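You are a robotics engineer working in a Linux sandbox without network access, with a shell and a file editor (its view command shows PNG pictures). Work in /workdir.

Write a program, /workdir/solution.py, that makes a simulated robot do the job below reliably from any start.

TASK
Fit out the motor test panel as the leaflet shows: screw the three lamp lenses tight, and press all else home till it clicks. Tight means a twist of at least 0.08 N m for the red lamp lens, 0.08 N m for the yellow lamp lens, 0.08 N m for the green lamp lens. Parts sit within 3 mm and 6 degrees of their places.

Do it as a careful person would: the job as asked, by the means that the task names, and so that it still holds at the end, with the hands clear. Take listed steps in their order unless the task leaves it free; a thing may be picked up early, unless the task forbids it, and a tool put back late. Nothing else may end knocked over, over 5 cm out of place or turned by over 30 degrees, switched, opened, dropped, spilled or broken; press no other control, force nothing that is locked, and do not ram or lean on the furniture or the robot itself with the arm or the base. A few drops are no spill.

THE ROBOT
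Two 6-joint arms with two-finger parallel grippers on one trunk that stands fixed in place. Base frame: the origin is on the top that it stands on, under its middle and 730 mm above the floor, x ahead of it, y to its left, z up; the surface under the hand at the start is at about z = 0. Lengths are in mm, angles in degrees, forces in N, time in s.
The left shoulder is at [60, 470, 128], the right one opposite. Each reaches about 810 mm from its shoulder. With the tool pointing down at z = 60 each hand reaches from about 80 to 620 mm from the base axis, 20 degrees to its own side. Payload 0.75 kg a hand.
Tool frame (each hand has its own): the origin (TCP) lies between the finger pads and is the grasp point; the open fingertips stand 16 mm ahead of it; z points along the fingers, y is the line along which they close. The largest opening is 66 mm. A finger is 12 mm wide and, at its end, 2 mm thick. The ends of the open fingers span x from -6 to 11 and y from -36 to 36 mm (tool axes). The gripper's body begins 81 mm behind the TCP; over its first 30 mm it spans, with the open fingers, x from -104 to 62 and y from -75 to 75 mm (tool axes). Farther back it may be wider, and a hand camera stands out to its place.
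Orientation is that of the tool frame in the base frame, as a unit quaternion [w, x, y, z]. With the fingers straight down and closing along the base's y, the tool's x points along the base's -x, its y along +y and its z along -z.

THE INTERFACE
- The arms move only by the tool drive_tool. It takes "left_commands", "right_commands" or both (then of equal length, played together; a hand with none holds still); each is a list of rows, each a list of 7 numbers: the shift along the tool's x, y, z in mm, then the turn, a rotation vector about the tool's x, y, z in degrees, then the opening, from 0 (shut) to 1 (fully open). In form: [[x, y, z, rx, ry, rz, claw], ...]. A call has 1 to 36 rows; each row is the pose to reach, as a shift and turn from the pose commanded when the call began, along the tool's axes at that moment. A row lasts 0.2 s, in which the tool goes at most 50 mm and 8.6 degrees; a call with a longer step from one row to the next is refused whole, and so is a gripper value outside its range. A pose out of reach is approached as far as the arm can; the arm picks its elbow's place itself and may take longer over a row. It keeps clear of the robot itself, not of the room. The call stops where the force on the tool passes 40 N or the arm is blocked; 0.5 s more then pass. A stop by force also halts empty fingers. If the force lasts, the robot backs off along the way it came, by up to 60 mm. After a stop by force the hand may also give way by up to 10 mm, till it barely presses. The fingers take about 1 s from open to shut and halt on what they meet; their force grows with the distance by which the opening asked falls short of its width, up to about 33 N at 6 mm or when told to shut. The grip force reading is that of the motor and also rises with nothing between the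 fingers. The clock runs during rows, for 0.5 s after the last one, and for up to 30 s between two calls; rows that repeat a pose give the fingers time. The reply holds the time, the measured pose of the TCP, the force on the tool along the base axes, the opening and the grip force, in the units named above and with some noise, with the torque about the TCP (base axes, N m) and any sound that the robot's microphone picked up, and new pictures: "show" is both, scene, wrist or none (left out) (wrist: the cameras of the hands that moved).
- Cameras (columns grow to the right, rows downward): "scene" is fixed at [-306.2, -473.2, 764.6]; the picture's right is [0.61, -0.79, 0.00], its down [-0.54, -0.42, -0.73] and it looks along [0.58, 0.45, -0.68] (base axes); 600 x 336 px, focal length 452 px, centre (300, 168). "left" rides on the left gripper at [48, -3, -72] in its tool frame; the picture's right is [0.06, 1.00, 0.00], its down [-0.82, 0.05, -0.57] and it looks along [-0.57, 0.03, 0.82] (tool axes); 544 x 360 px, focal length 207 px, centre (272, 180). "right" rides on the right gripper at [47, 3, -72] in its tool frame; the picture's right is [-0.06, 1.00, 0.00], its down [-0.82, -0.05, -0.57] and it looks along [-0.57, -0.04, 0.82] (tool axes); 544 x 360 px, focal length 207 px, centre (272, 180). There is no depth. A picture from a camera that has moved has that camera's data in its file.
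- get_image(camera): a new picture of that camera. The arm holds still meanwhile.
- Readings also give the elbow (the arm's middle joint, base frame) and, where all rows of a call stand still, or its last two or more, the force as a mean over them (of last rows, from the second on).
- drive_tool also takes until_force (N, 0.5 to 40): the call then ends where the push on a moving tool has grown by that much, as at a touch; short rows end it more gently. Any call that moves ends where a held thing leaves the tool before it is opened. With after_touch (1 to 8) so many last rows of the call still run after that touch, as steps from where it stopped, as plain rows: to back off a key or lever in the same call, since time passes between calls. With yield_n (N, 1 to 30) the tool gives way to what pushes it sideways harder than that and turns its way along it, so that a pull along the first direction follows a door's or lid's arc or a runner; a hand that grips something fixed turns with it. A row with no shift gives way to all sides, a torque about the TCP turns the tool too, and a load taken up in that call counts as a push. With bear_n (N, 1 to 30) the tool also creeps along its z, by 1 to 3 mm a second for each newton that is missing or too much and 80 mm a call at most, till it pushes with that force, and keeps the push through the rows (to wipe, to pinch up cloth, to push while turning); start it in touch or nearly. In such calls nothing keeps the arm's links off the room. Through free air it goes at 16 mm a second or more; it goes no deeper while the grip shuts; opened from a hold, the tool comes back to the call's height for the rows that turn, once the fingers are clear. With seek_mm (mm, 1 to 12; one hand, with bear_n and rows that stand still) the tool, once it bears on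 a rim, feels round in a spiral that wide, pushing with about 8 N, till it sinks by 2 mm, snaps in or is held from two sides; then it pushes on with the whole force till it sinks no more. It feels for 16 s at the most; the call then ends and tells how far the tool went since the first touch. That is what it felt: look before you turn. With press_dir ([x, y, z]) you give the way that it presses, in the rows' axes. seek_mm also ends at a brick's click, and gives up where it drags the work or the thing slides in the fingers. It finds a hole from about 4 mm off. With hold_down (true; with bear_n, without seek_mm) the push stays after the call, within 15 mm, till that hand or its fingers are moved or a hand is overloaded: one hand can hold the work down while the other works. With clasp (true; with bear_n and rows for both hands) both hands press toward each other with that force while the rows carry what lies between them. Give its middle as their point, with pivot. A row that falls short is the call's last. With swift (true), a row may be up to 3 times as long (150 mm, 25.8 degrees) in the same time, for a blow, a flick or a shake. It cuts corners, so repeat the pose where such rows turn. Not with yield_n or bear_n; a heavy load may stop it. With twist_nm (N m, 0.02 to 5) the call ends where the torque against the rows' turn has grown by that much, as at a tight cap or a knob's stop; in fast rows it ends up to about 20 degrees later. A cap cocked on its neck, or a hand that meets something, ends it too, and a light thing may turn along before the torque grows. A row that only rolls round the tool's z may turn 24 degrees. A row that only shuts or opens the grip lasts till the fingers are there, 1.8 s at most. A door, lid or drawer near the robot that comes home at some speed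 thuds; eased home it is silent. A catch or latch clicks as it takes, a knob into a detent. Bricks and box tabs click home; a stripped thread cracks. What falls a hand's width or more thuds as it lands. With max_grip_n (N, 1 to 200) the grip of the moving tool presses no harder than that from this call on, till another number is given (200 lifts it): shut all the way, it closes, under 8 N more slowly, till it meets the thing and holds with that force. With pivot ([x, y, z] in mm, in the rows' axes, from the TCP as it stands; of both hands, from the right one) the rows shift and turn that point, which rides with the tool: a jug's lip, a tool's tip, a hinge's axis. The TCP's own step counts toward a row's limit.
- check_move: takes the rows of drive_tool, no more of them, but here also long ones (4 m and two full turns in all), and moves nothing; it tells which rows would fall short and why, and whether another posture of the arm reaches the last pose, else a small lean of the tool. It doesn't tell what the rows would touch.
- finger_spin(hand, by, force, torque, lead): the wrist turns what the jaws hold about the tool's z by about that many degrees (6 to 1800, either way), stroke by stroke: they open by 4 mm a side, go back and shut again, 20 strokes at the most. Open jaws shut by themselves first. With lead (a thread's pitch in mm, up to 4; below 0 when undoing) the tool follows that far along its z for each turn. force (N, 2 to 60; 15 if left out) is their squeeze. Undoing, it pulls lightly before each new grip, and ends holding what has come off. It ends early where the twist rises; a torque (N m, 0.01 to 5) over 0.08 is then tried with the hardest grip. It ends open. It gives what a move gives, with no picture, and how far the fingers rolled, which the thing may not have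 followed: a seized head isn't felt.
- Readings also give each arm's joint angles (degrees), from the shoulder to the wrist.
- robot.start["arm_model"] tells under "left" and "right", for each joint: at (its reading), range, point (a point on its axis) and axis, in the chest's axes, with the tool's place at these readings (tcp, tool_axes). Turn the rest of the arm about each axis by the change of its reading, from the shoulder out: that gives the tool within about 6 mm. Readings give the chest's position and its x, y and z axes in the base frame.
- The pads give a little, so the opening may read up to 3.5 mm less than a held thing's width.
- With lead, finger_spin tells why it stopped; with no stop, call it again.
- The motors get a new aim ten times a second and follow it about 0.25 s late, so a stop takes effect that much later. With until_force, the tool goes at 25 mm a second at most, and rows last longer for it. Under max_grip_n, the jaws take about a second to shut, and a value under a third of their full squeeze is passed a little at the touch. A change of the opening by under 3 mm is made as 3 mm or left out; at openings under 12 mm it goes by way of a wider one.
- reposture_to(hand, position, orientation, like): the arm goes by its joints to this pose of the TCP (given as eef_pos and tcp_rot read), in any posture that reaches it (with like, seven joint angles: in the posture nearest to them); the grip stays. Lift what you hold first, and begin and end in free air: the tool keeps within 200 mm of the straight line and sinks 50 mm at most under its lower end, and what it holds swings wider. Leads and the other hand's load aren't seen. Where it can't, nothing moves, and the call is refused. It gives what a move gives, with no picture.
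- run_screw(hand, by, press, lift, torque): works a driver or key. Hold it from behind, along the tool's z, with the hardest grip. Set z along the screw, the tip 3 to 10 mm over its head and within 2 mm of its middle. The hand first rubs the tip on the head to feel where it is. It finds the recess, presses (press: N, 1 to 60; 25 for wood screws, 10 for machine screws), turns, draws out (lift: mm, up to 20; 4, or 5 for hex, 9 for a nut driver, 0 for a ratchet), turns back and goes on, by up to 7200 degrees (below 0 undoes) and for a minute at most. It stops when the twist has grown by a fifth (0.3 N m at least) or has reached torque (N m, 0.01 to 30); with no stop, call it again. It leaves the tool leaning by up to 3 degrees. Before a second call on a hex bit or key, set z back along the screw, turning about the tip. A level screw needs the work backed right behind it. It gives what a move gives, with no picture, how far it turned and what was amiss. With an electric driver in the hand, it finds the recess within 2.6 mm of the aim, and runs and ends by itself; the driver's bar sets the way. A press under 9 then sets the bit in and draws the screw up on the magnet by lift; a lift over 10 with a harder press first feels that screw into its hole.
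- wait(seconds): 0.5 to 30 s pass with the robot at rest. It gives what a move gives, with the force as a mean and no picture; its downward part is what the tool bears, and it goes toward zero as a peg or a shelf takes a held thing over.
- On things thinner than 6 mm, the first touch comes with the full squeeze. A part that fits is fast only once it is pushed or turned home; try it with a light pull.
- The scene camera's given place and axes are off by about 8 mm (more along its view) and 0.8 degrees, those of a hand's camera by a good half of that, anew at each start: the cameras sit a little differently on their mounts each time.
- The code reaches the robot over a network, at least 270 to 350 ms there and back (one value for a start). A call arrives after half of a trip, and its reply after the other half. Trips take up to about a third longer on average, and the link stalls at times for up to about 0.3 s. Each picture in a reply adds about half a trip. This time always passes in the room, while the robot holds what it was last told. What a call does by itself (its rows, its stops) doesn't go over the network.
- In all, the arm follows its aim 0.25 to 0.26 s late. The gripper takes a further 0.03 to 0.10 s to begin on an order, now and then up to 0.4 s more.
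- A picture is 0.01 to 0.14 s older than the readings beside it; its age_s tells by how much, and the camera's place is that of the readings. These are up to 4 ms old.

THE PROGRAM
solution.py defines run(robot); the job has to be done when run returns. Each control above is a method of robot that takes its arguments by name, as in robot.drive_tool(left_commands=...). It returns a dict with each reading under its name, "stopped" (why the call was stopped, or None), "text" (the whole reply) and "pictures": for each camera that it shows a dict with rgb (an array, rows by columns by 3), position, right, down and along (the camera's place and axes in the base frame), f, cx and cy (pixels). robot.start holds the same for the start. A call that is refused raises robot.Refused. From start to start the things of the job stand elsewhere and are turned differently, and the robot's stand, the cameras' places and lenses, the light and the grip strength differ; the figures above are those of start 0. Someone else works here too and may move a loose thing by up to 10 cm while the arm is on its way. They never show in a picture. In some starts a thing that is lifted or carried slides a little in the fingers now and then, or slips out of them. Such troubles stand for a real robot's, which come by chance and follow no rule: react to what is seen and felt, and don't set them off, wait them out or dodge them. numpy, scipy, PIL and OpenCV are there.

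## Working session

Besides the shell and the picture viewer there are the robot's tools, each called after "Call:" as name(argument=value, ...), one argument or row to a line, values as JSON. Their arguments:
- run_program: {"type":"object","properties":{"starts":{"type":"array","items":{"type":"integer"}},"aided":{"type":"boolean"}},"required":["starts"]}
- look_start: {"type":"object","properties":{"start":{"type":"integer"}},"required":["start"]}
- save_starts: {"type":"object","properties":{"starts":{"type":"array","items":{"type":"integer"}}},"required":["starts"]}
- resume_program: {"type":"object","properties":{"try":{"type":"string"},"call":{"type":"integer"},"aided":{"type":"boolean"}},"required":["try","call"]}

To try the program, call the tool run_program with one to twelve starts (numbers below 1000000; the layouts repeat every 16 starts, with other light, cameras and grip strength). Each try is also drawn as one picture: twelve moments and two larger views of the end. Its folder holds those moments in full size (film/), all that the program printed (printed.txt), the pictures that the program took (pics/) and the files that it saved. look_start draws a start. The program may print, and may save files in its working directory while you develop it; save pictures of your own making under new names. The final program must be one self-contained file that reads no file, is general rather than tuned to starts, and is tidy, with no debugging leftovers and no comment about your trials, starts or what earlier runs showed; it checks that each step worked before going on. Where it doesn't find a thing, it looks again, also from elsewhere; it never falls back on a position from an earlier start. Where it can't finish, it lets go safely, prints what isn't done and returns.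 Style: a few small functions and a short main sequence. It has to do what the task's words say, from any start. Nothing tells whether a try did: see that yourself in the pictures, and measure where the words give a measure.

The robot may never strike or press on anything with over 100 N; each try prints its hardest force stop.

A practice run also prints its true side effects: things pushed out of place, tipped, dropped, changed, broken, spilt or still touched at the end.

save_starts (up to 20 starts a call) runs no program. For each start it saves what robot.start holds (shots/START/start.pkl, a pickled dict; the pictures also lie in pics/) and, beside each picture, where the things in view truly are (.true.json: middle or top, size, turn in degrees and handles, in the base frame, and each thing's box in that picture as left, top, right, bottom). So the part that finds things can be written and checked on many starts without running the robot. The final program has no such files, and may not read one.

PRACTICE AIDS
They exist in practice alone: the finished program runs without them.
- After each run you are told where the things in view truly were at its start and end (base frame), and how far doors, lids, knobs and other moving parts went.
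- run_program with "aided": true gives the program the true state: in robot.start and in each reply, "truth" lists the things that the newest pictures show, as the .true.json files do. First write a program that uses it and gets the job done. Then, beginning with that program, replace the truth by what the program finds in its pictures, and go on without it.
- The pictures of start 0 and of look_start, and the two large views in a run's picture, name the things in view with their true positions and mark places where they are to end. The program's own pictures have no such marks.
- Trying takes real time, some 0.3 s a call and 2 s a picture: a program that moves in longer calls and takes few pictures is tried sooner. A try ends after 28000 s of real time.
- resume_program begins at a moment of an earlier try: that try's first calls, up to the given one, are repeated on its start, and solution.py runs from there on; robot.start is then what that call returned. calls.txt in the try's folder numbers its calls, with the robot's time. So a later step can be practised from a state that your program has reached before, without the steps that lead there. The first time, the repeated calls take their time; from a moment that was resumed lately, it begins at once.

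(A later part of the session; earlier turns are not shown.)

```bash
cd /workdir; cat src/g_find.py src/h_world.py src/i_space.py
```

```text
# ---------------------------------------------------------------- finding things in pictures
def levelled(T):
    """The nearest pose that stands flat on the table."""
    return pose(rot(np.degrees(np.arctan2(T[1, 0], T[0, 0])) * Z), T[:3, 3] * (1, 1, 0))


def hunt(shape, xs, ys, yaws, views, others=()):
    """The likeliest level poses of a large thing, anywhere in these ranges."""
    starts = itertools.product(np.arange(xs[0] + 30, xs[1] + 30, 60), np.arange(ys[0] + 30, ys[1] + 30, 60), yaws)
    slid = [slide(shape, pose(rot(yaw * Z), (x, y, 0)), views, 30, others, spacing=9, steps=7) for x, y, yaw in starts]
    return [T for _, T in sorted(slid, key=lambda tried: -tried[0])[:4]]


def fit_level(shape, guesses, views, others=()):
    tries = [fit(shape, T, views, (15, 15, 0.01, 0.01, 0.01, 6), reaches=(10, 7, 4, 3, 2), others=others, spacing=6, grow=4) for T in guesses]
    return max(tries, key=lambda found: found.score)


def fit_panel(view, guesses, others=()):
    """The panel's pose as this one view has it, however far off the camera's own pose may be."""
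    tries = [fit(PANEL, T, [view], (15, 15, 15, 5, 5, 5), view.T, (8, 6, 4, 3, 2, 2), others, 4, 2) for T in guesses]
    return max(tries, key=lambda found: found.score)


def spots(view, tint, height):
    """Places at this height where the view shows a patch of a tint, each with its area."""
    level = tint_level(tint, cv2.blur(view.rgb, (2, 2)) * view.balance)
    _, _, stats, middles = cv2.connectedComponentsWithStats((level > (0.45 if tint in TINTS else 0.4)).astype(np.uint8))
    rays = np.c_[(middles[1:] - 0.5 - view.centre) / view.f, np.ones(len(middles) - 1)] @ view.T[:3, :3].T
    depth = (height - view.T[2, 3]) / np.minimum(rays[:, 2], -1e-3)
    areas = stats[1:, cv2.CC_STAT_AREA] * (depth / view.f) ** 2
    good = (areas > 25) & (areas < 4500) & (unit(rays)[:, 2] < -0.55)
    return (view.T[:3, 3] + rays * depth[:, None])[good], areas[good]


def best_views(views, place, others, count):
    """The views that show the surroundings of a place best: from near, from above and with little in the way."""
    ring, ranked = place + [(0, 0, 6), (16, 0, 6), (-16, 0, 6), (0, 16, 6), (0, -16, 6)], []
    for view in views:
        way, shown = view.T[:3, 3] - place, view.shows(ring, others).sum()
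        if shown >= 4 and unit(way)[2] > 0.45:
            ranked.append((np.linalg.norm(way) * (1.8 - 0.16 * shown) / unit(way)[2], view))
    return [view for _, view in sorted(ranked, key=lambda entry: entry[0])[:count]]


def fit_part(kind, T, views, others, spread=(5, 5, 4, 12, 12, 15)):
    return fit(kind.shape, T, views, spread, pose(p=apply(T, kind.shape.middle)), (5, 4, 3, 2, 2), others, 2.5)


def search(kind, place, floor, views, others):
    """The best fit of a part whose tinted piece lies near a place, in whatever way it may be lying."""
    tries = []
    for R in kind.attitudes:
        slid = []
        for yaw in [0] if kind.round and abs(R[2, 2]) > 0.9 else range(0, 360, 20):
            T = pose(rot(yaw * Z) @ R)
            T[2, 3] = floor - apply(T, kind.shape.corners)[:, 2].min()
            tinted, ray = apply(T, kind.shape[0].middle), place - views[0].T[:3, 3]
            T[:2, 3] = (place + ray * (tinted[2] - place[2]) / ray[2] - tinted)[:2]
            slid.append(slide(kind.shape, T, views[:2], 9, others, steps=4))
        tries += [fit_part(kind, T, views, others) for _, T in sorted(slid, key=lambda tried: -tried[0])[:3]]
    return max(tries, key=lambda found: found.score)


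def tinted_share(shape, T, views, others):
    """How much of a shape's first piece has its proper tint in the views."""
    points, levels = skin(shape[0].points, 3), []
    for view in views:
        shown = ~shape.blocks(apply(inv(T), view.T[:3, 3]), points, -0.25) & view.shows(apply(T, points), others)
        levels += list(view.colours(view.pixels(apply(T, points))[0][None], shape[0].tint)[0][shown])
    return np.sum(np.array(levels) > 0.3) / (len(levels) + 5)


def rested(shape, T):
    """A fitted pose, lifted out of the table or a board if it came out a little too low."""
    lowest = apply(T, shape.corners)[:, 2].min()
    return shifted(T, ((BOARD_TOP if 6 < lowest < BOARD_TOP else max(lowest, 0)) - lowest) * Z)


# ---------------------------------------------------------------- what is known about the bench
STATES = ['lost', 'loose', 'held', 'placed', 'home']


class Part(Thing):
    def __init__(self, kind):
        super().__init__(kind.shape, None)
        self.kind, self.state, self.setbacks, self.turned = kind, 'lost', 0, 0


class Bench:
    def __init__(self, robot):
        self.hands = [Hand(robot, name) for name in SIDE]
        self.parts = [Part(kind) for kind in LEAFLET_ORDER for _ in kind.seats]
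        self.trunk, self.panel, self.leaflet, self.boards = Thing(TRUNK, np.eye(4)), None, None, {}
        self.sightings, self.ruled_out, self.chance = [], [], np.random.default_rng(0)

    def fixtures(self):
        return [thing for thing in (self.trunk, self.panel, self.leaflet, *self.boards.values()) if thing]

    def standing(self, *apart):
        return [part for part in self.parts if part.state not in ('lost', 'held') and part not in apart]

    def things(self, *apart):
        return self.fixtures() + self.standing(*apart)

    def floor(self, place):
        """Roughly how high the surface under a place is."""
        return PANEL_TOP + 4 if (abs(apply(inv(self.panel.T), place)[:2]) < PANEL[0].points.max(0)[:2]).all() else 6

    def sight(self, view, found):
        """Note how the panel looked from a camera, and so learn how far the arms' readings are off."""
        if found.match < 0.6 or found.count < 120:
            return False
        self.panel = self.panel or Thing(PANEL, levelled(found.T))
        doubt = 2 * np.linalg.inv(found.known + np.eye(6) * 1e-3) + np.diag([0.2] * 3 + [0.06] * 3) ** 2
        self.sightings.append((view.hand, view.q, self.panel, inv(found.T) @ view.T, np.linalg.cholesky(np.linalg.inv(doubt)).T))
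        self.calibrate()
        return True

    def move_panel(self, T):
        """The panel has been shifted, and with it all that is on it."""
        for part in self.parts:
            if part.state in ('placed', 'home'):
                part.T = T @ inv(self.panel.T) @ part.T
        self.panel = Thing(PANEL, T)

    def calibrate(self):
        """Find the arms' errors and the panel's place that together explain the sightings best."""
        start = self.panel.T

        def misses(x):
            self.panel.T = start @ step((x[24], x[25], 0, 0, 0, x[26]))
            found = [(x[:24].reshape(2, 12) - USUAL_ERRORS) / ERROR_SPREAD, x[24:] / 100]
            for hand, errors in zip(self.hands, x[:24].reshape(2, 12)):
                hand.errors, own = errors, [sighting for sighting in self.sightings[-60:] + self.sightings[:-60][:24] if sighting[0] is hand]
                if own:
                    _, qs, panels, cameras, weights = zip(*own)
                    off = np.linalg.inv(hand.tool(np.array(qs)) @ hand.mount) @ [panel.T for panel in panels] @ cameras
                    turn = np.degrees(off[:, [2, 0, 1], [1, 2, 0]] - off[:, [1, 2, 0], [2, 0, 1]]) / 2
                    found.append(np.einsum('nij,nj->ni', weights, np.c_[off[:, :3, 3], turn]))
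            return np.concatenate([part.ravel() for part in found])

        first = np.r_[self.hands[0].errors, self.hands[1].errors, 0, 0, 0]
        misses(least_squares(misses, first, loss='soft_l1', f_scale=2, xtol=1e-4, ftol=1e-4, max_nfev=15).x)

    def balance(self, hand, views):
        """Take the colour cast out of a camera's pictures: the bare sheet of the panel is grey."""
        bare = apply(self.panel.T, [(x, y, PANEL_TOP + 3) for x, y in ((-40, -30), (35, -15), (-72, 37), (-72, -37), (40, 5))])
        seen = [view.colours(view.pixels(bare)[0][None])[0][view.shows(bare)] / view.balance for view in views]
        hand.balance = 170 / np.median(np.vstack(seen), 0)

    def find_furniture(self, views):
        """Find the two boards and the leaflet."""
        x, y = self.panel.T[:2, 3]
        for shape, side in ((FUSE_BOARD, 1), (RELAY_BOARD, -1)):
            near = best_views(views, np.array([x, y + side * 300, 10]), [self.trunk, self.panel], 4)
            guesses = hunt(shape, (x - 120, x + 120), sorted((y + side * 220, y + side * 400)), range(-24, 25, 8), near[:2], [self.panel])
            self.boards[side] = Thing(shape, fit_level(shape, guesses, near, self.things()).T)
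        near = sorted(views, key=lambda view: -view.shows(np.array([(500, y + k, 30) for k in range(-300, 301, 20)])).sum())[:5]
        guesses = hunt(LEAFLET, (520, 700), (y - 180, y + 180), (-8, -4, 0, 4, 8), near[:3])
        self.leaflet = Thing(LEAFLET, fit_level(LEAFLET, guesses, near).T)

    def patches(self, views, tint, floors):
        """Patches of a tint that nothing known accounts for, the nearest seen first: place, area and floor under it."""
        found = []
        for view, floor in itertools.product(views, floors):
            places, areas = spots(view, tint, floor + 14)
            free = ~view.hidden(places + 6 * Z, self.fixtures()) & ~view.hidden(places - 8 * Z, self.standing(), 3)
            free &= (abs(places[:, 0] - 300) < 400) & (abs(places[:, 1]) < 780)
            found += [(np.linalg.norm(view.T[:3, 3] - place), place, area, floor)
                      for place, area in zip(places[free], areas[free]) if self.floor(place) == floor]
        return [patch[1:] for patch in sorted(found, key=lambda patch: patch[0])]

    def believes(self, kind, found, views):
        """Whether a fit is good enough, and has the right colour, to be the part itself."""
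        note('   tinted', kind.name, found.match, tinted_share(kind.shape, found.T, views, self.fixtures()))
        return found.match > 0.42 and tinted_share(kind.shape, found.T, views, self.fixtures()) > 0.06

    def find_lost(self, views, floors=(6,)):
        """Look in these views for the parts whose places aren't known, and believe the clearest finds first."""
        lost = [part for part in self.parts if part.state == 'lost']
        for tint in [*TINTS, 'dark']:
            kinds, finds = {part.kind for part in lost if part.shape[0].tint == tint}, []
            for place, area, floor in self.patches(views, tint, floors) if kinds else []:
                near = best_views(views, place, self.fixtures(), 4)
                if near and all(np.linalg.norm(place - tried) > 12 + 12 * (found.match > 0.6) for found, _, tried, _ in finds):
                    tries = [(search(kind, place, floor, near, self.things()), kind, place, near) for kind in kinds if 0.15 < area / kind.patch < 2.5]
                    finds += sorted(tries, key=lambda find: -find[0].score)[:1]
            for found, kind, _, near in sorted(finds, key=lambda find: -find[0].match):
                part = next((part for part in lost if part.kind is kind and part.state == 'lost'), None)
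                taken = [other.middle for other in self.standing()] + [place for sort, place in self.ruled_out if sort is kind]
                note('   find', kind.name, found.match, found.count, apply(found.T, kind.shape.middle), angle(found.T[:3, 2], Z))
                if part and self.believes(kind, found, near) and all(np.linalg.norm(apply(found.T, kind.shape.middle) - place) > 12 for place in taken):
                    part.T, part.state = rested(kind.shape, found.T), 'loose'


# ---------------------------------------------------------------- free space
MAP_CORNER, MAP_SIZE, CELL = np.array([-150, -840]), np.array([660, 1120]), 1.5
MARGINS = (2.5, 6, 13)


def skin(points, spacing):
    """Points all over the surface of a convex body."""
    hull = ConvexHull(points)
    found = [hull.points[hull.vertices]]
    for corners in hull.points[hull.simplices]:
        count = int(2 * np.linalg.norm(np.ptp(corners, axis=0)) / spacing) + 1
        i, j = np.triu_indices(count + 1)
        found.append(np.c_[i, j - i, count - j] @ corners / count)
    found = np.vstack(found)
    return found[np.unique(np.round(found / spacing), axis=0, return_index=True)[1]]


BLADE = skin(finger_shape(0)[0].points, 6)
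FINGERTIP = BLADE[BLADE[:, 2] > -22]
FINGER = skin(finger_shape(0)[1].points, 16)
PALM = np.vstack([skin(points, 24) for points in (
    box((-24, -77, -108), (24, 77, -77)), box((22, -18, -105), (63, 18, -62)), box((-40, -45, -240), (40, 45, -105)),
    [(x, y, z) for x, z in ((-22, -85), (-104, -100), (-122, -130), (-100, -160), (-22, -160)) for y in (-25, 25)])])


def both_fingers(points, gap):
    return np.vstack([(points + gap / 2 * Y) * (1, side, 1) for side in (1, -1)])


@functools.lru_cache(40)
def height_patches(shape, T_bytes):
    """For each solid piece of a placed shape: its cells in the map, and its height there when grown by each margin."""
    T, patches = np.frombuffer(T_bytes).reshape(4, 4), []
    for piece in (shape[k] for k in shape.solids):
        cells = (apply(T, piece.points)[:, :2] - MAP_CORNER) / CELL
        low, high = (np.clip(ends, 0, MAP_SIZE).astype(int) for ends in (cells.min(0) - 13, cells.max(0) + 14))
        x, y = (MAP_CORNER[k] + CELL * (np.arange(low[k], high[k]) + 0.5) for k in (0, 1))
        margins = np.array(MARGINS)[:, None, None]
        top = np.full((3, len(x), len(y)), 999.0)
        bottom = -top
        for a, b, c, d in piece.planes @ inv(T):
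            z = (margins - d - a * x[:, None] - b * y) / (c if abs(c) > 1e-4 else 1e-4)
            top, bottom = (top, np.maximum(bottom, z)) if c <= -1e-4 else (np.minimum(top, z), bottom)
        patches.append((np.s_[:, low[0]:high[0], low[1]:high[1]], np.where(top > bottom, top - margins, 0).astype(np.float32)))
    return patches


class Space:
    """A map of heights. What is free at one height is free straight above it too."""

    def __init__(self, things):
        self.heights = np.zeros((3, *MAP_SIZE), np.float32)
        self.heights[:, int((700 - MAP_CORNER[0]) / CELL):] = 999
        for thing in things:
            for cells, heights in height_patches(thing.shape, thing.T.tobytes()):
                self.heights[cells] = np.maximum(self.heights[cells], heights)

    def above(self, points, margin):
        """How high points are above the map, with everything in it grown sideways by one of the margins."""
        i, j = (np.clip((points[..., k] - MAP_CORNER[k]) / CELL, 0, MAP_SIZE[k] - 1).astype(int) for k in (0, 1))
        return points[..., 2] - self.heights[margin, i, j]

    def room(self, tools, points, margin):
        """For each tool pose, the least height of these points of the hand above the map."""
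        points = np.c_[points, np.ones(len(points))].astype(np.float32)
        return self.above((tools[:, :3].astype(np.float32) @ points.T).transpose(0, 2, 1), margin).min(1, initial=999)

    def arm_room(self, hand, qs):
        elbow, wrist, _ = links(hand.side, qs)
        forearm = wrist[:, None] + np.linspace(0, 1, 7)[:, None] * (elbow - wrist)[:, None]
        return self.above(forearm[:, :, None] + 40 * np.array([X, -X, Y, -Y, -Z]), 2).min((1, 2), initial=999)

    def free_room(self, hand, qs, gap):
        """How much room the arm, and what it holds, has to spare at each of these joint positions on its way."""
        points = np.vstack([both_fingers(FINGERTIP[::3], gap), both_fingers(FINGER, gap), PALM])
        if hand.load:
            points = np.vstack([points, apply(hand.load.T, skin(hand.load.shape.corners, 14))])
        return np.minimum(self.room(hand.tool(qs), points, 2) - 12, self.arm_room(hand, qs) - 10)

    def route(self, hand, goal, gap):
        """Joint positions that lead freely to a goal: straight, or by way of higher ones."""
        ends = hand.T, hand.tool(goal)
        lifts = [[hand.joints(shifted(T, max(0, z - T[2, 3]) * Z)) for T in ends] for z in (130, 190, 260)]
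        hubs = [hand.joints(pointing_down((x, hand.side * y, 230))) for x, y in ((290, 150), (290, 330), (220, 230))]
        hubs = [np.r_[hub[:5], spin] for hub in hubs for spin in (hand.q[5], (hand.q[5] + goal[5]) / 2, goal[5])]
        best = -np.inf, None
        for via in [[], *lifts, *[[up, hub, over] for up, over in lifts[:2] for hub in hubs]]:
            route = [q for q in via if joint_room(q) > -3] + [goal]
            qs = np.vstack([np.linspace(a, b, int(np.abs(b - a).max() / 2) + 2) for a, b in itertools.pairwise([hand.q, *route])])
            room = self.free_room(hand, qs, gap)
            room = room.min() - min(0, room[0], room[-1])
            if room >= -1:
                return route
            best = max(best, (room, route), key=lambda tried: tried[0])
        if best[0] < -8:
            raise Trouble(f'the {hand.name} hand finds no free way')
        return best[1]

    def flat_spots(self, radius, near, count):
        """Roomy level places on the table or on a board, some way apart, on which to put a part down."""
        heights = self.heights[0, ::4, ::4]
        x, y = np.meshgrid(*(MAP_CORNER[k] + 4 * CELL * np.arange(heights.shape[k]) for k in (0, 1)), indexing='ij')
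        free = 4 * CELL * sum(cv2.distanceTransform((abs(heights - z) < 0.6).astype(np.uint8), cv2.DIST_L2, 5) for z in (0, BOARD_TOP))
        worth = np.minimum(free, radius + 40) - 0.07 * np.hypot(x - near[0], y - near[1])
        worth[(free < radius + 8) | (x < 120) | (x > 500) | (abs(y) > 560)] = -np.inf
        found = []
        while len(found) < count and worth.max() > -np.inf:
            at = np.unravel_index(worth.argmax(), worth.shape)
            found.append(np.array([x[at], y[at], heights[at]]))
            worth[np.hypot(x - x[at], y - y[at]) < 110] = -np.inf
        return found
```

```bash
cd /workdir; cat src/j_plan.py src/k_look.py
```

```text
# ---------------------------------------------------------------- planning grips, and changes of grip
HOVER, STEEPEST, PUT_DOWN_COST = 55, 57, 3.0


def squarely(kind, T):
    """A round part's pose, turned about its own axis so that its y axis is level."""
    if not kind.round or abs(T[2, 2]) > 0.995:
        return T
    y = unit(np.cross(Z, T[:3, 2]))
    return pose(np.c_[np.cross(y, T[:3, 2]), y, T[:3, 2]], T[:3, 3])


def reach_and_room(hand, tools, width, space):
    """The cost of coming down from above to each tool pose round a thing of this width, and how far to open for it."""
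    qs = hand.joints(tools)
    room = np.minimum(joint_room(qs), joint_room(hand.joints(tools + pose(0 * UPRIGHT, HOVER * Z) - pose(0 * UPRIGHT))) + 2)
    cost = np.where(room > 0, np.maximum(1 - room / 12, 0) ** 2 + (qs[:, 5] / 300) ** 2 + 1.2 * hand.setbacks_near(qs), np.inf)
    gaps = np.full(len(tools), width + 16.0)
    for points, margin, least in ((both_fingers(FINGERTIP, width + 6), 0, 0.8), (np.vstack([both_fingers(FINGER, width + 6), PALM]), 1, 4)):
        left = np.isfinite(cost)
        room = space.room(tools[left], points, margin) - least
        cost[left] += np.where(room > 0, 0.6 * np.maximum(1 - room / (2.5 + 4 * margin), 0), np.inf)
    left = np.flatnonzero(np.isfinite(cost))
    wide = space.room(tools[left], both_fingers(np.vstack([FINGERTIP, FINGER]), width + 16), 0) > 0.8
    roomy = np.minimum(space.room(tools[left], both_fingers(FINGERTIP, width + 12), 1), space.room(tools[left], PALM, 2) - 4) > 0.8
    cost[left] += 0.5 * ~wide + 0.4 * ~roomy + np.where(space.arm_room(hand, qs[left]) > 0, 0, np.inf)
    gaps[left[~wide]] = width + 7
    return cost, gaps


class Holds:
    """For each of some grips, the best way for one hand to hold a part at a pose: cost, turn of the part and opening."""

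    def __init__(self, hand, kind, T, space, grips, widths, steepest=STEEPEST):
        tools = squarely(kind, T) @ kind.spins[:, None] @ grips
        lean, slant = np.degrees([np.arccos(np.clip(-tools[..., 2, 2], -1, 1)), np.arcsin(np.minimum(abs(tools[..., 2, 1]), 1))])
        cost = np.where((lean < steepest) & (slant < 32), 0.5 * (lean / 45) ** 2 + 0.5 * (slant / 15) ** 2, np.inf)
        gaps = np.zeros(cost.shape) + widths
        for width in set(widths):
            chosen = np.isfinite(cost) & (widths == width)
            extra, gaps[chosen] = reach_and_room(hand, tools[chosen], width, space)
            cost[chosen] += extra
        best = cost.argmin(0), np.arange(len(grips))
        self.hand, self.cost, self.tools, self.gaps = hand, cost[best], tools[best], gaps[best]


class Plan:
    """How to get a part to its seat: in one grip, or by putting it down on the way and taking it anew.
    With no seat, the part is only to be put down elsewhere."""

    def __init__(self, bench, part, seat, *apart):
        self.bench, self.part, self.kind, self.seat = bench, part, part.kind, seat
        self.space = Space(bench.things(part, *apart))
        self.stops, self.to_go = None, None

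    def holds(self, hand, T):
        return Holds(hand, self.kind, T, self.space, self.kind.grips, self.kind.widths)

    def onward(self, hand):
        """For each grip, the cost of the rest of the way."""
        cost = np.full(len(self.kind.grips), np.inf) if self.seat is None else self.holds(hand, self.bench.panel.T @ self.seat).cost
        return cost if self.stops is None else np.minimum(cost, (self.tables[hand] + self.to_go[:, None]).min(0, initial=np.inf))

    def weigh_stops(self):
        """List the places to put the part down, and find the cost of going on from each."""
        kind, self.stops = self.kind, []
        space = Space(self.bench.things() + [self.part]) if self.seat is None else self.space
        for spot in space.flat_spots(np.linalg.norm(np.ptp(kind.shape.corners, axis=0)) / 2, (self.part.middle + self.bench.panel.middle) / 2, 5):
            for R in kind.rests:
                for yaw in [0] if kind.round and abs(R[2, 2]) > 0.9 else range(0, 360, 30):
                    points = kind.shape.corners @ (rot(yaw * Z) @ R).T
                    self.stops.append(pose(rot(yaw * Z) @ R, spot - [*(points.min(0) + points.max(0))[:2] / 2, points[:, 2].min()]))
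        for stand in (self.bench.boards[-1].T @ stand for stand in kind.stands):
            if space.room(stand[None], skin(kind.shape.corners, 6) * (1, 1, 0), 0)[0] > -1:
                self.stops += [stand @ pose(rot(yaw * Z)) for yaw in range(0, 360, 90)]
        self.tables = {hand: np.array([self.holds(hand, T).cost for T in self.stops]).reshape(-1, len(kind.grips)) for hand in self.bench.hands}
        self.to_go = np.full(len(self.stops), PUT_DOWN_COST if self.seat is None else np.inf)
        for _ in range(0 if self.seat is None else 3):
            ways = [self.tables[hand] + kind.grip_costs + self.onward(hand) for hand in self.bench.hands]
            self.to_go = PUT_DOWN_COST + np.hstack(ways).min(1)

    def take(self):
        """The best way to take the part up: cost, hand, tool pose, width and opening."""
        ways = []
        for hand in self.bench.hands:
            holds = self.holds(hand, self.part.T)
            cost = holds.cost + self.kind.grip_costs + np.minimum(self.onward(hand), np.inf if self.stops is None else 40)
            k = cost.argmin()
            ways.append((cost[k], hand, holds.tools[k], self.kind.widths[k], holds.gaps[k]))
        best = min(ways, key=lambda way: way[0])
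        if best[0] > PUT_DOWN_COST + 1 and self.stops is None:
            self.weigh_stops()
            return self.take()
        return best

    def put(self, hand):
        """The best place for the part as it truly lies in the hand: cost, whether it is the seat, tool pose and opening."""
        def way(T, to_go):
            holds = Holds(hand, self.kind, T, self.space, inv(hand.load.T)[None], np.array([hand.load.width]), STEEPEST + 6)
            return holds.cost[0] + to_go, to_go == 0, holds.tools[0], holds.gaps[0]
        ways = [] if self.seat is None else [way(self.bench.panel.T @ self.seat, 0)]
        if not ways or np.isinf(ways[0][0]):
            if self.stops is None:
                self.weigh_stops()
            ways += [way(T, min(to_go, 50)) for T, to_go in zip(self.stops, self.to_go)]
            ways.append((100, False, self.part.T @ inv(hand.load.T), hand.load.width + 8))
        return min(ways, key=lambda way: way[0])


# ---------------------------------------------------------------- going about and looking
def park(bench, hand):
    """Take a hand out of the other one's way."""
    home = hand.joints(pointing_down((270, hand.side * 440, 260)))
    if np.abs(hand.q - home)[:3].max() > 8:
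        hand.fly(Space(bench.things()).route(hand, home, hand.gap))


def travel(bench, hand, T, gap=None, show='none'):
    for other in bench.hands:
        if other is not hand and other.side * other.T[1, 3] < 330 - min(hand.side * T[1, 3], 0) and hand.side * T[1, 3] < 330:
            park(bench, other)
    hand.fly(Space(bench.things()).route(hand, hand.joints(T), max(hand.gap, gap or 0)), gap, show)


def look_from(bench, hand, T, gap=FULL_GAP):
    travel(bench, hand, T, gap, 'wrist')
    return hand.look()


def viewpoints(bench, hand, place, distance):
    """Tool poses from which the hand's camera has a clear view of a place, with their joint positions."""
    turns = [pointing_down((0, 0, 0), yaw, lean) for yaw in range(0, 360, 30) for lean in (0, 18, -18, 35, -35)]
    tools = np.array([shifted(T, place - apply(T, (12, aside, distance))) for T in turns for aside in (-55, 0, 55)])
    qs = hand.joints(tools)
    good = np.flatnonzero((joint_room(qs) > 3) & (Space(bench.things()).free_room(hand, qs, FULL_GAP) > 5))
    fixtures = [thing for thing in bench.fixtures() if thing not in bench.boards.values()]
    good = [k for k in good if not any(thing.shape.blocks(apply(inv(thing.T), (tools[k] @ hand.mount)[:3, 3]), apply(inv(thing.T), [place + 12 * Z]), 0)
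                                       for thing in fixtures)]
    return tools[good], qs[good]


def look_at(bench, place, distance=85, count=2):
    """Views of a place from different sides, by the hand that is nearer to it if that can."""
    hands = sorted(bench.hands, key=lambda hand: hand.side * (40 - place[1]))
    for hand, farther in itertools.product(hands, (0, 45)):
        tools, qs = viewpoints(bench, hand, place, distance + farther)
        if len(tools) >= 2 * count:
            break
    else:
        return []
    sights, views = unit((tools @ hand.mount)[:, :3, 3] - place), []
    cost = 150 * (1 + tools[:, 2, 2]) + 150 * np.maximum(0.85 - sights[:, 2], 0) + 40 * hand.setbacks_near(qs)
    cost += bench.chance.uniform(0, 12, len(tools))
    for _ in range(count):
        k = np.argmin(cost + np.abs(qs - hand.q).max(1) / 3)
        views.append(look_from(bench, hand, tools[k]))
        cost = cost + 4 * np.maximum(34 - angle(sights, sights[k]), 0)
    return views


def sight_panel(bench, view, reach=0):
    """Use a view of the panel to refine what is known about the arms."""
    guess = slide(PANEL, bench.panel.T, [view], reach, spacing=6)[1] if reach else bench.panel.T
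    return bench.sight(view, fit_panel(view, [guess], bench.standing()))


def find_panel_again(bench, hand):
    """Look for the panel from above, round the place where it was."""
    (x, y), yaw = bench.panel.T[:2, 3], rotvec(bench.panel.T)[2]
    for dx, dy in ((0, 40), (-50, -30), (30, 110)):
        view = look_from(bench, hand, pointing_down((x + dx, y + hand.side * dy, 270)), None)
        found = fit_panel(view, hunt(PANEL, (x - 120, x + 120), (y - 120, y + 120), yaw + np.arange(-24, 25, 4), [view]), bench.standing())
        if found.match > 0.6 and found.count > 120:
            return view, found
    raise Trouble('the panel is not to be seen')


def check_panel(bench, view):
    """Make sure that the panel is where it was, and follow it if it is not."""
    place = apply(inv(bench.panel.T), view.hand.T[:3, 3] * (1, 1, 0) + SOCKET_TOP * Z)
    found = fit_panel(view, [bench.panel.T], bench.standing())
    note('panel', found.match, found.count, apply(found.T, place) - apply(bench.panel.T, place))
    unsure = found.match < 0.5 and found.count > 120
    if unsure:
        view, found = find_panel_again(bench, view.hand)
    moved = np.linalg.norm((apply(found.T, place) - apply(bench.panel.T, place))[:2])
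    if found.match > 0.6 and found.count > 120 and moved > 3.8 - 2.5 * view.hand.T[2, 2] ** 2:
        note('PANEL MOVED', unstep(found.T), unstep(bench.panel.T))
        bench.move_panel(levelled(found.T))
    bench.sight(view, found)
    if unsure or moved > 8:
        raise Trouble('the panel was not where it had been')


def sweep(hand, places):
    """Views from high over the bench."""
    views = []
    for x, y in places:
        hand.fly([hand.joints(pointing_down((x, hand.side * y, 270)))], FULL_GAP, 'wrist')
        views.append(hand.look())
    return views


def meet_panel(bench, hand):
    """Find the panel from above, then look at it from enough sides to know the arm."""
    for place in ((300, 90), (260, 30), (340, 150), (290, 0), (240, 170), (350, 70)):
        view = sweep(hand, [place])[0]
        xs, ys = [bench.panel.T[k, 3] + np.array([-60, 60]) for k in (0, 1)] if bench.panel else [(200, 420), (-180, 240)]
        if bench.sight(view, fit_panel(view, hunt(PANEL, xs, ys, (-10, -6, -2, 2, 6, 10), [view]))):
            break
    else:
        raise Trouble(f'the {hand.name} hand does not find the panel')
    bench.balance(hand, [hand.renewed(view)])
    bench.leaflet = bench.leaflet or Thing(LEAFLET, pose(p=bench.panel.T[:3, 3] + 245 * X))
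    tools, qs = viewpoints(bench, hand, apply(bench.panel.T, (-15, hand.side * 30, 45)), 115)
    seen, views = [view.q], []
    for _ in range(8):
        novelty = np.min([np.minimum(np.linalg.norm((qs - q) * (1, 1, 1, 1.5, 1.5, 0.7), axis=1), 60) for q in seen], 0)
        k = np.argmax(novelty - np.abs(qs - hand.q).max(1) / 8)
        seen.append(qs[k])
        view = look_from(bench, hand, tools[k])
        views += [view] if sight_panel(bench, view, 15) else []
        if len(views) == 4:
            return bench.balance(hand, [hand.renewed(view) for view in views])
    raise Trouble(f'the {hand.name} camera does not show the panel clearly')


ZONE = [(430, 240), (300, 240), (170, 250), (200, 450), (320, 450), (440, 450)]


def survey(bench):
    """Get to know the cameras, the arms and all that is on the bench."""
    views = []
    for hand in bench.hands:
        own = sweep(hand, ZONE)
        hand.find_mount(own)
        views += own
    for hand in bench.hands:
        meet_panel(bench, hand)
        views += sweep(hand, [(420, 110), (150, 110)])
        hand.fly([hand.joints(pointing_down((270, hand.side * 440, 260)))])
    for view in views:
        sight_panel(bench, view.hand.renewed(view), 8)
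    views = [view.hand.renewed(view) for view in views]
    bench.find_furniture(views)
    bench.find_lost(views)
    note('survey', [part.kind.name for part in bench.parts if part.state == 'lost'], [unstep(thing.T) for thing in bench.fixtures()[1:]])


def stands_in(part, T):
    """Whether a part stands straight in or over the seat at T."""
    off, tilt = part.T[:3, 3] - T[:3, 3], angle(part.T[:3, 2], T[:3, 2])
    return np.linalg.norm(off[:2]) < 4 and off[2] < part.kind.entry + 3 and (tilt < 12 or part.kind is FUSE and tilt > 168)


def seek(bench, part, seat):
    """Look for a lost part where it was last, then farther and farther from there. It may have dropped into its seat."""
    side = 1 if part.kind in (BLACK_CAPACITOR, WHITE_CAPACITOR, FUSE, COVER) else -1
    last = (bench.boards[side] if part.T is None else part).middle * (1, 1, 0) + 20 * Z
    places = sorted(np.array(list(itertools.product((150, 310, 470), range(-640, 641, 160), [20.0]))), key=lambda place: np.linalg.norm(place - last))
    views = []
    for place in [last] + places:
        views += look_at(bench, place, 160)
        bench.find_lost(views[-4:], (6, PANEL_TOP + 4) if part.T is not None else (6,))
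        note('seek', part.kind.name, place, part.state)
        if part.state != 'lost':
            part.state = 'placed' if stands_in(part, bench.panel.T @ seat) else 'loose'
            return
    bench.ruled_out = []
    raise Trouble(f'the {part.kind.name} is nowhere to be seen')
```

```bash
cd /workdir; cat src/l_handle.py src/m_seat.py src/n_main.py
```

```text
# ---------------------------------------------------------------- taking up and putting down
class Load(Thing):
    """A part in the fingers: its pose in the tool's axes, and the pictures that show it lying so."""

    def __init__(self, part, T, width):
        super().__init__(part.shape, T)
        self.part, self.width, self.views = part, width, []


def miss(bench, part, views):
    """A part is not where it was taken to be; it may show elsewhere in the same views."""
    part.state = 'lost'
    bench.find_lost(views)
    raise Trouble(f'the {part.kind.name} is not where it was')


def locate(bench, part):
    """Look closely at a part and at its neighbours."""
    views, others = look_at(bench, part.middle), bench.things(part)
    found = fit_part(part.kind, part.T, views, others)
    if views:
        found = max(found, search(part.kind, apply(part.T, part.shape[0].middle), bench.floor(part.middle), views, others), key=lambda found: found.score)
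    note('locate', part.kind.name, found.match, found.count, apply(found.T, part.shape.middle), angle(found.T[:3, 2], Z), apply(found.T, part.shape.middle) - part.middle, views=views, things=[Thing(part.shape, found.T)])
    if not bench.believes(part.kind, found, views):
        bench.ruled_out.append((part.kind, part.middle))
        miss(bench, part, views)
    part.T = rested(part.shape, found.T)
    for other in bench.standing(part):
        if other.state == 'loose' and np.linalg.norm(other.middle - part.middle) < 110:
            found = fit_part(other.kind, other.T, views, bench.things(other), (4, 4, 1.5, 5, 5, 10))
            other.T = rested(other.shape, found.T) if found.match > 0.6 and found.count > 60 else other.T


def look_in_hand(hand, view):
    """Fit the held part to a view from the hand's own camera. Earlier views count too, unless it has slid since."""
    load = hand.load
    if not hand.holds(load.width):
        raise Trouble(f'the {load.part.kind.name} is not held as it was')
    new = View(view.picture, hand.mount, [Thing(finger_shape(round(load.width)), np.eye(4))], hand.balance)

    sight = unit(load.middle - hand.mount[:3, 3])
    frame = pose(rot(angle(Z, sight) * unit(np.cross(Z, sight))), 8 * Z)

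    def fitted(T, views, spread, reaches=(10, 7, 5, 3, 2, 2)):
        return fit(load.shape, T, views, spread, frame, reaches, spacing=4, grow=1)

    swing = 0 if load.part.kind in LENSES else 18  # a lens mirrors its surroundings, so its tilt can't be read from its outline
    slides = [pose(rot(turn * Y), (x, 0, z + 10)) @ pose(p=-10 * Z) for x, z, turn in itertools.product((-5, 5), (-5, 5), {-swing, 0, swing})]
    guesses = [T @ load.T for T in slides] + [load.T @ pose(rot(turn * Z)) for turn in ((0, 90, -90) if load.part.kind.stands else [0])]
    slid = max((fitted(T, [new], (3, 0.7, 3, 2, 1 + swing / 4, 2)) for T in guesses), key=lambda found: found.score)
    kept = fitted(load.T, load.views + [new], (2, 0.7, 0.1, 2, 1 + swing / 4, 2))
    stays = fitted(kept.T, [new], [0.01] * 6, [2])
    note('in hand', kept.match, stays.match, stays.count, slid.match, slid.count, unstep(kept.T @ inv(load.T)), unstep(slid.T @ inv(load.T)), views=[new], things=[Thing(load.shape, kept.T)])
    if slid.match > stays.match + 0.15 and slid.score > stays.score:
        note('SLID', views=[new], things=[Thing(load.shape, slid.T)])
        load.T, load.views = slid.T, [new]
    else:
        load.T, load.views = kept.T, load.views[-2:] + [new]
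    view.in_hand.append(Thing(load.shape, view.T @ inv(hand.mount) @ load.T))


def pick(bench, part, hand, tool, width, gap):
    """Take a part up, after a last look at it."""
    view = look_from(bench, hand, shifted(tool, HOVER * Z), gap)
    last = fit_part(part.kind, part.T, [view], bench.things(part), (2, 2, 1, 3, 3, 5))
    moved = apply(last.T, part.shape.middle) - part.middle
    note('last look', last.match, last.count, moved, views=[view], things=[Thing(part.shape, last.T)])
    if last.count > 20 and last.match < 0.3:
        miss(bench, part, [view])
    part.T, tool = last.T, shifted(tool, moved * (1, 1, 0.5))
    if np.linalg.norm(moved) > 4:
        raise Trouble(f'the {part.kind.name} has moved')
    hand.line(shifted(tool, 22 * Z))
    hand.line(tool, 60)
    hand.settle(tool, 1.3)
    note('at grip', pose_gap(tool, hand.T), hand.force)
    hand.set_gap(0)
    note('shut', hand.gap, width, pose_gap(tool, hand.T), hand.force)
    if not hand.holds(width):
        raise Trouble(f'the grip on the {part.kind.name} missed')
    centred = shifted(inv(hand.T) @ part.T, -(inv(hand.T) @ tool)[1, 3] * Y)
    hand.load, part.state, part.turned = Load(part, centred, width), 'held', 0
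    hand.line(shifted(hand.T, HOVER * Z), show='wrist')
    look_in_hand(hand, hand.look())


def let_go(hand, gap, state):
    """Open the fingers, and take them off the part."""
    part = hand.load.part
    part.T, part.state, hand.load = hand.T @ hand.load.T, state, None
    hand.set_gap(gap)
    hand.line(shifted(hand.T, HOVER * Z))


def put_down(hand, tool, gap):
    hand.line(shifted(tool, 11 * Z))
    hand.settle(shifted(tool, 11 * Z), 1.3)
    hand.line(shifted(tool, -1 * Z), 25)
    hand.push(tool, 2)
    hand.push(tool, 0)
    note('put down', pose_gap(tool, hand.T), hand.force)
    let_go(hand, gap, 'loose')


# ---------------------------------------------------------------- pushing and screwing home
PUSHES = [(10, 0), (14, 0), (18, 0), (22, 0), (16, 2.5), (27, 0), (32, 0)]  # force, and how wide to waggle under it
THREAD, STROKE, TURNING_SQUEEZE, TIGHT = 1080, 310, 15, 0.16


def push_till_click(hand, tool, through):
    for force, circle in PUSHES:
        if hand.clicked or hand.push(tool, force, through, circle):
            break
        note('push', force, pose_gap(tool, hand.T), hand.force)
    hand.push(tool, 0)


def insert(hand, tool, gap):
    """Lower the held part onto its seat, feel for the way in, and push till it clicks."""
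    part, through = hand.load.part, apply(tool, hand.load.T[:3, 3])
    above, hand.clicked = shifted(tool, (part.kind.entry + 4) * Z), False
    hand.line(above)
    hand.settle(above, 0.7)
    note('above', pose_gap(tool, hand.T), hand.force)
    hand.line(shifted(above, -8 * Z), 15)
    for circle in (0, 1.5, 3, 4.5):
        if hand.push(tool, 5, through, circle):
            raise Trouble(f'the {part.kind.name} was stopped over its seat')
        note('feel', circle, pose_gap(tool, hand.T), hand.force)
        if hand.clicked or part.kind in LENSES or hand.T[2, 3] < tool[2, 3] + part.kind.entry - 2.5:
            break
    else:
        raise Trouble(f'the {part.kind.name} does not go in')
    if part.kind in LENSES:
        hand.push(tool, 0)
    else:
        push_till_click(hand, tool, through)
    let_go(hand, gap, 'placed')
    if hand.clicked and part.kind not in LENSES:
        part.state = 'home'


def height_over_seat(bench, part, seat, views):
    """How far a part stands proud of its seat. One that does not stand straight over it is loose again."""
    for view in views[-1:]:
        check_panel(bench, view)
    T, others, views = bench.panel.T @ seat, bench.things(part), [view.hand.renewed(view) for view in views]
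    found = max((fit_part(part.kind, shifted(T, z * Z), views, others, (2, 2, 4, 4, 4, 4)) for z in (0, part.kind.entry)), key=lambda found: found.score)
    note('over seat', found.match, found.count, found.T[:3, 3] - T[:3, 3], angle(found.T[:3, 2], T[:3, 2]), views=views, things=[Thing(part.shape, found.T)])
    part.T = found.T
    if found.match < 0.3 or not stands_in(part, T):
        part.state = 'loose'
        raise Trouble(f'the {part.kind.name} is not in its socket')
    part.T = shifted(T, (found.T[2, 3] - T[2, 3]) * Z)
    return found.T[2, 3] - T[2, 3]


def easiest(bench, part, tools, width):
    """The hand and the one of these tool poses that is easiest to come down to, with the opening for it."""
    ways = [(cost + 4 * (1 + tool[2, 2]), hand, tool, gap) for hand in bench.hands
            for tool, cost, gap in zip(tools, *reach_and_room(hand, np.array(tools), width, Space(bench.things(part))))]
    cost, *way = min(ways, key=lambda way: way[0])
    if np.isinf(cost):
        raise Trouble(f'no hand gets at the {part.kind.name}')
    return way


def press_home(bench, part, seat):
    """Press a part that stands in its socket with both fingertips, till it clicks."""
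    before = height_over_seat(bench, part, seat, look_at(bench, part.middle))
    corners = apply(part.T, part.shape.corners)
    top, across = np.r_[part.middle[:2], corners[:, 2].max()], 90 * (np.ptp(corners[:, 0]) > np.ptp(corners[:, 1]) + 8)
    turns = [pointing_down((0, 0, 0), rotvec(bench.panel.T)[2] + across + yaw, lean) for yaw in (0, 180) for lean in (0, 12, -12, 25, -25)]
    hand, tool, _ = easiest(bench, part, [shifted(T, top - apply(T, (3.5, 0, 16))) for T in turns], 8)
    travel(bench, hand, shifted(tool, HOVER * Z), 18)
    hand.line(shifted(tool, 8 * Z))
    hand.settle(shifted(tool, 8 * Z), 1)
    hand.clicked = False
    hand.line(shifted(tool, -3 * Z), 20)
    push_till_click(hand, tool, top)
    hand.line(shifted(hand.T, HOVER * Z))
    if not hand.clicked and min(before, height_over_seat(bench, part, seat, look_at(bench, part.middle))) > 1.5:
        part.state = 'loose'
        raise Trouble(f'the {part.kind.name} does not click home')
    part.T, part.state = bench.panel.T @ seat, 'home'


def turn_stroke(hand, part, tool, gap):
    """Grip a lens and turn it as far as the wrist goes. Returns whether it came tight. The grip slips before the thread
    can strip, but slipping fingers roll off the lens, so the end of the thread is felt for in small steps."""
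    hand.set_gap(0, TURNING_SQUEEZE)
    start, turned, resisted = hand.T, 0, 0
    hand.push(tool, 4)
    while turned < STROKE and resisted < 3 and hand.holds(part.kind.widths[0] + 1) and np.linalg.norm(pose_gap(start, hand.T)[:2]) < 3.5:
        by = 4 if resisted else min(np.clip(THREAD - 30 - part.turned, 8, 78), STROKE - turned)
        twist = hand.roll(by)
        turned, part.turned, resisted = turned + by, part.turned + by, resisted + (twist > TIGHT)
        note('turn', part.turned, twist, pose_gap(start, hand.T)[:3], hand.force, hand.reply[hand.name + '_torque'][2], hand.gap)
    if turned < STROKE:
        part.turned = max(part.turned, THREAD)
    note('stroke', resisted)
    hand.push(tool @ pose(rot(-hand.side * (hand.q - hand.joints(tool))[5] * Z)), 0)
    hand.set_gap(gap)
    if resisted < 3:
        hand.roll(-turned, 23)
        hand.settle(tool, 1.2, 2)
    return resisted == 3


def screw_home(bench, part, seat):
    """Screw a lens that stands on its neck down till it is tight, with the hand's own axis on the lamp's."""
    place = (bench.panel.T @ seat)[:3, 3] + 22 * Z
    hand, tool, gap = easiest(bench, part, [pointing_down(place, yaw) for yaw in range(0, 360, 90)], part.kind.widths[0])
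    tool = tool @ pose(rot((-STROKE / 2 + hand.side * hand.joints(tool)[5]) * Z))
    height_over_seat(bench, part, seat, [look_from(bench, hand, shifted(tool, HOVER * Z), gap)])
    tool[:2, 3] = (bench.panel.T @ seat)[:2, 3]
    hand.line(shifted(tool, 25 * Z))
    hand.line(tool, 60)
    hand.settle(tool, 0.9)
    tight = any(turn_stroke(hand, part, tool, gap) for _ in range(6))
    hand.line(shifted(hand.T, HOVER * Z))
    if height_over_seat(bench, part, seat, look_at(bench, part.middle)) > 2.4:
        part.state = 'loose'
        raise Trouble(f'the {part.kind.name} has not taken the thread')
    if not tight:
        raise Trouble(f'the {part.kind.name} is not tight yet')
    part.state = 'home'
# ---------------------------------------------------------------- the job
def take_up(bench, part, seat):
    """Get a loose part into a hand; if it is hemmed in, move a neighbour away instead."""
    locate(bench, part)
    cost, *way = Plan(bench, part, seat).take()
    note('take', cost, way[0].name, way[1][:3, 3], angle(way[1][:3, 2], -Z), way[2], way[3])
    if np.isfinite(cost):
        return pick(bench, part, *way)
    for other in sorted(bench.standing(part), key=lambda other: np.linalg.norm(other.middle - part.middle))[:3]:
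        if other.state == 'loose' and np.isfinite(Plan(bench, part, seat, other).take()[0]):
            locate(bench, other)
            cost, *way = Plan(bench, other, None).take()
            if np.isfinite(cost):
                note('MOVE NEIGHBOUR', other.kind.name)
                pick(bench, other, *way)
                return deliver(bench, other, None)
    raise Trouble(f'there is no way to grip the {part.kind.name}')


def deliver(bench, part, seat):
    """Take a held part to its seat, or else to a place from which a better grip can be had."""
    hand = next(hand for hand in bench.hands if hand.load)
    cost, to_seat, tool, gap = Plan(bench, part, seat).put(hand)
    note('deliver', cost, to_seat, tool[:3, 3], angle(tool[:3, 2], -Z), gap)
    goal = inv(bench.panel.T) @ tool @ hand.load.T
    view = look_from(bench, hand, shifted(tool, HOVER * Z), None)
    look_in_hand(hand, view)
    if to_seat:
        check_panel(bench, view)
    now = bench.panel.T @ goal @ inv(hand.load.T)
    if np.linalg.norm(pose_gap(tool, now)) > 9:
        raise Trouble(f'the {part.kind.name} has slid in the fingers')
    (insert if to_seat else put_down)(hand, now, gap)


def recover(bench):
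    """After a setback: see what the hands still hold, and lift them out of what they are among."""
    for hand in bench.hands:
        hand.read(hand.robot.wait(seconds=0.5))
        hand.shunned.append(hand.goal)
        if hand.load and hand.gap < min(hand.load.width - 5, 9):
            hand.load.part.T, hand.load.part.state, hand.load = hand.T @ hand.load.T, 'lost', None
        elif hand.load and not hand.holds(hand.load.width):
            hand.load.width = hand.gap + 1
        if not hand.load and not hand.claw:
            hand.set_gap(max(hand.gap + 10, 24))
        if Space(bench.things()).free_room(hand, hand.q[None], hand.gap)[0] < 10:
            with contextlib.suppress(Trouble):
                hand.line(shifted(hand.T, HOVER * Z), 60)


def next_part(bench, kind, seat):
    """The part to go on with: one that is in a hand or on the panel, or else the one of this kind that lies best."""
    def rank(part):
        return -STATES.index(part.state), part.setbacks, min(Plan(bench, part, seat).take()[0], 20) if part.state == 'loose' else 0
    parts = [part for part in bench.parts if part.state == 'held'] or [part for part in bench.parts if part.kind is kind and part.state != 'home']
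    return min(parts, key=rank) if len(parts) > 1 else parts[0]


def fit_out(bench, kind, seat):
    """Get a part of this kind home in a seat, through changes of grip and setbacks."""
    steps = {'lost': seek, 'loose': take_up, 'held': deliver, 'placed': screw_home if kind in LENSES else press_home}
    for _ in range(22):
        part = next_part(bench, kind, seat)
        fresh_start = part.state == 'held' and (part.kind is not kind or part.setbacks % 4 == 3)
        try:
            steps[part.state](bench, part, None if fresh_start else seat)
            part.setbacks += fresh_start
        except Trouble as trouble:
            print(f'{trouble}; trying again')
            note('TROUBLE', trouble)
            part.setbacks += 1
            recover(bench)
        if part.state == 'home':
            note('HOME', kind.name)
            part.T = bench.panel.T @ seat
            return
    raise Trouble(f'giving up on the {kind.name}')


def hands_off(bench):
    """Put down what is still held, and leave both hands open and clear."""
    for hand in bench.hands:
        for _ in range(3):
            try:
                recover(bench)
                if hand.load:
                    deliver(bench, hand.load.part, None)
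                park(bench, hand)
                break
            except (Trouble, hand.robot.Refused) as trouble:
                print(trouble)


def run(robot):
    bench = Bench(robot)
    to_do = [(kind, seat) for kind in LEAFLET_ORDER for seat in kind.seats]
    try:
        survey(bench)
        while to_do:
            fit_out(bench, *to_do[0])
            to_do.pop(0)
    except (Trouble, robot.Refused) as trouble:
        print(trouble)
    hands_off(bench)
    print('Not done: ' + ', '.join(kind.name for kind, _ in to_do) if to_do else 'All parts are home and the lenses are tight.')
```

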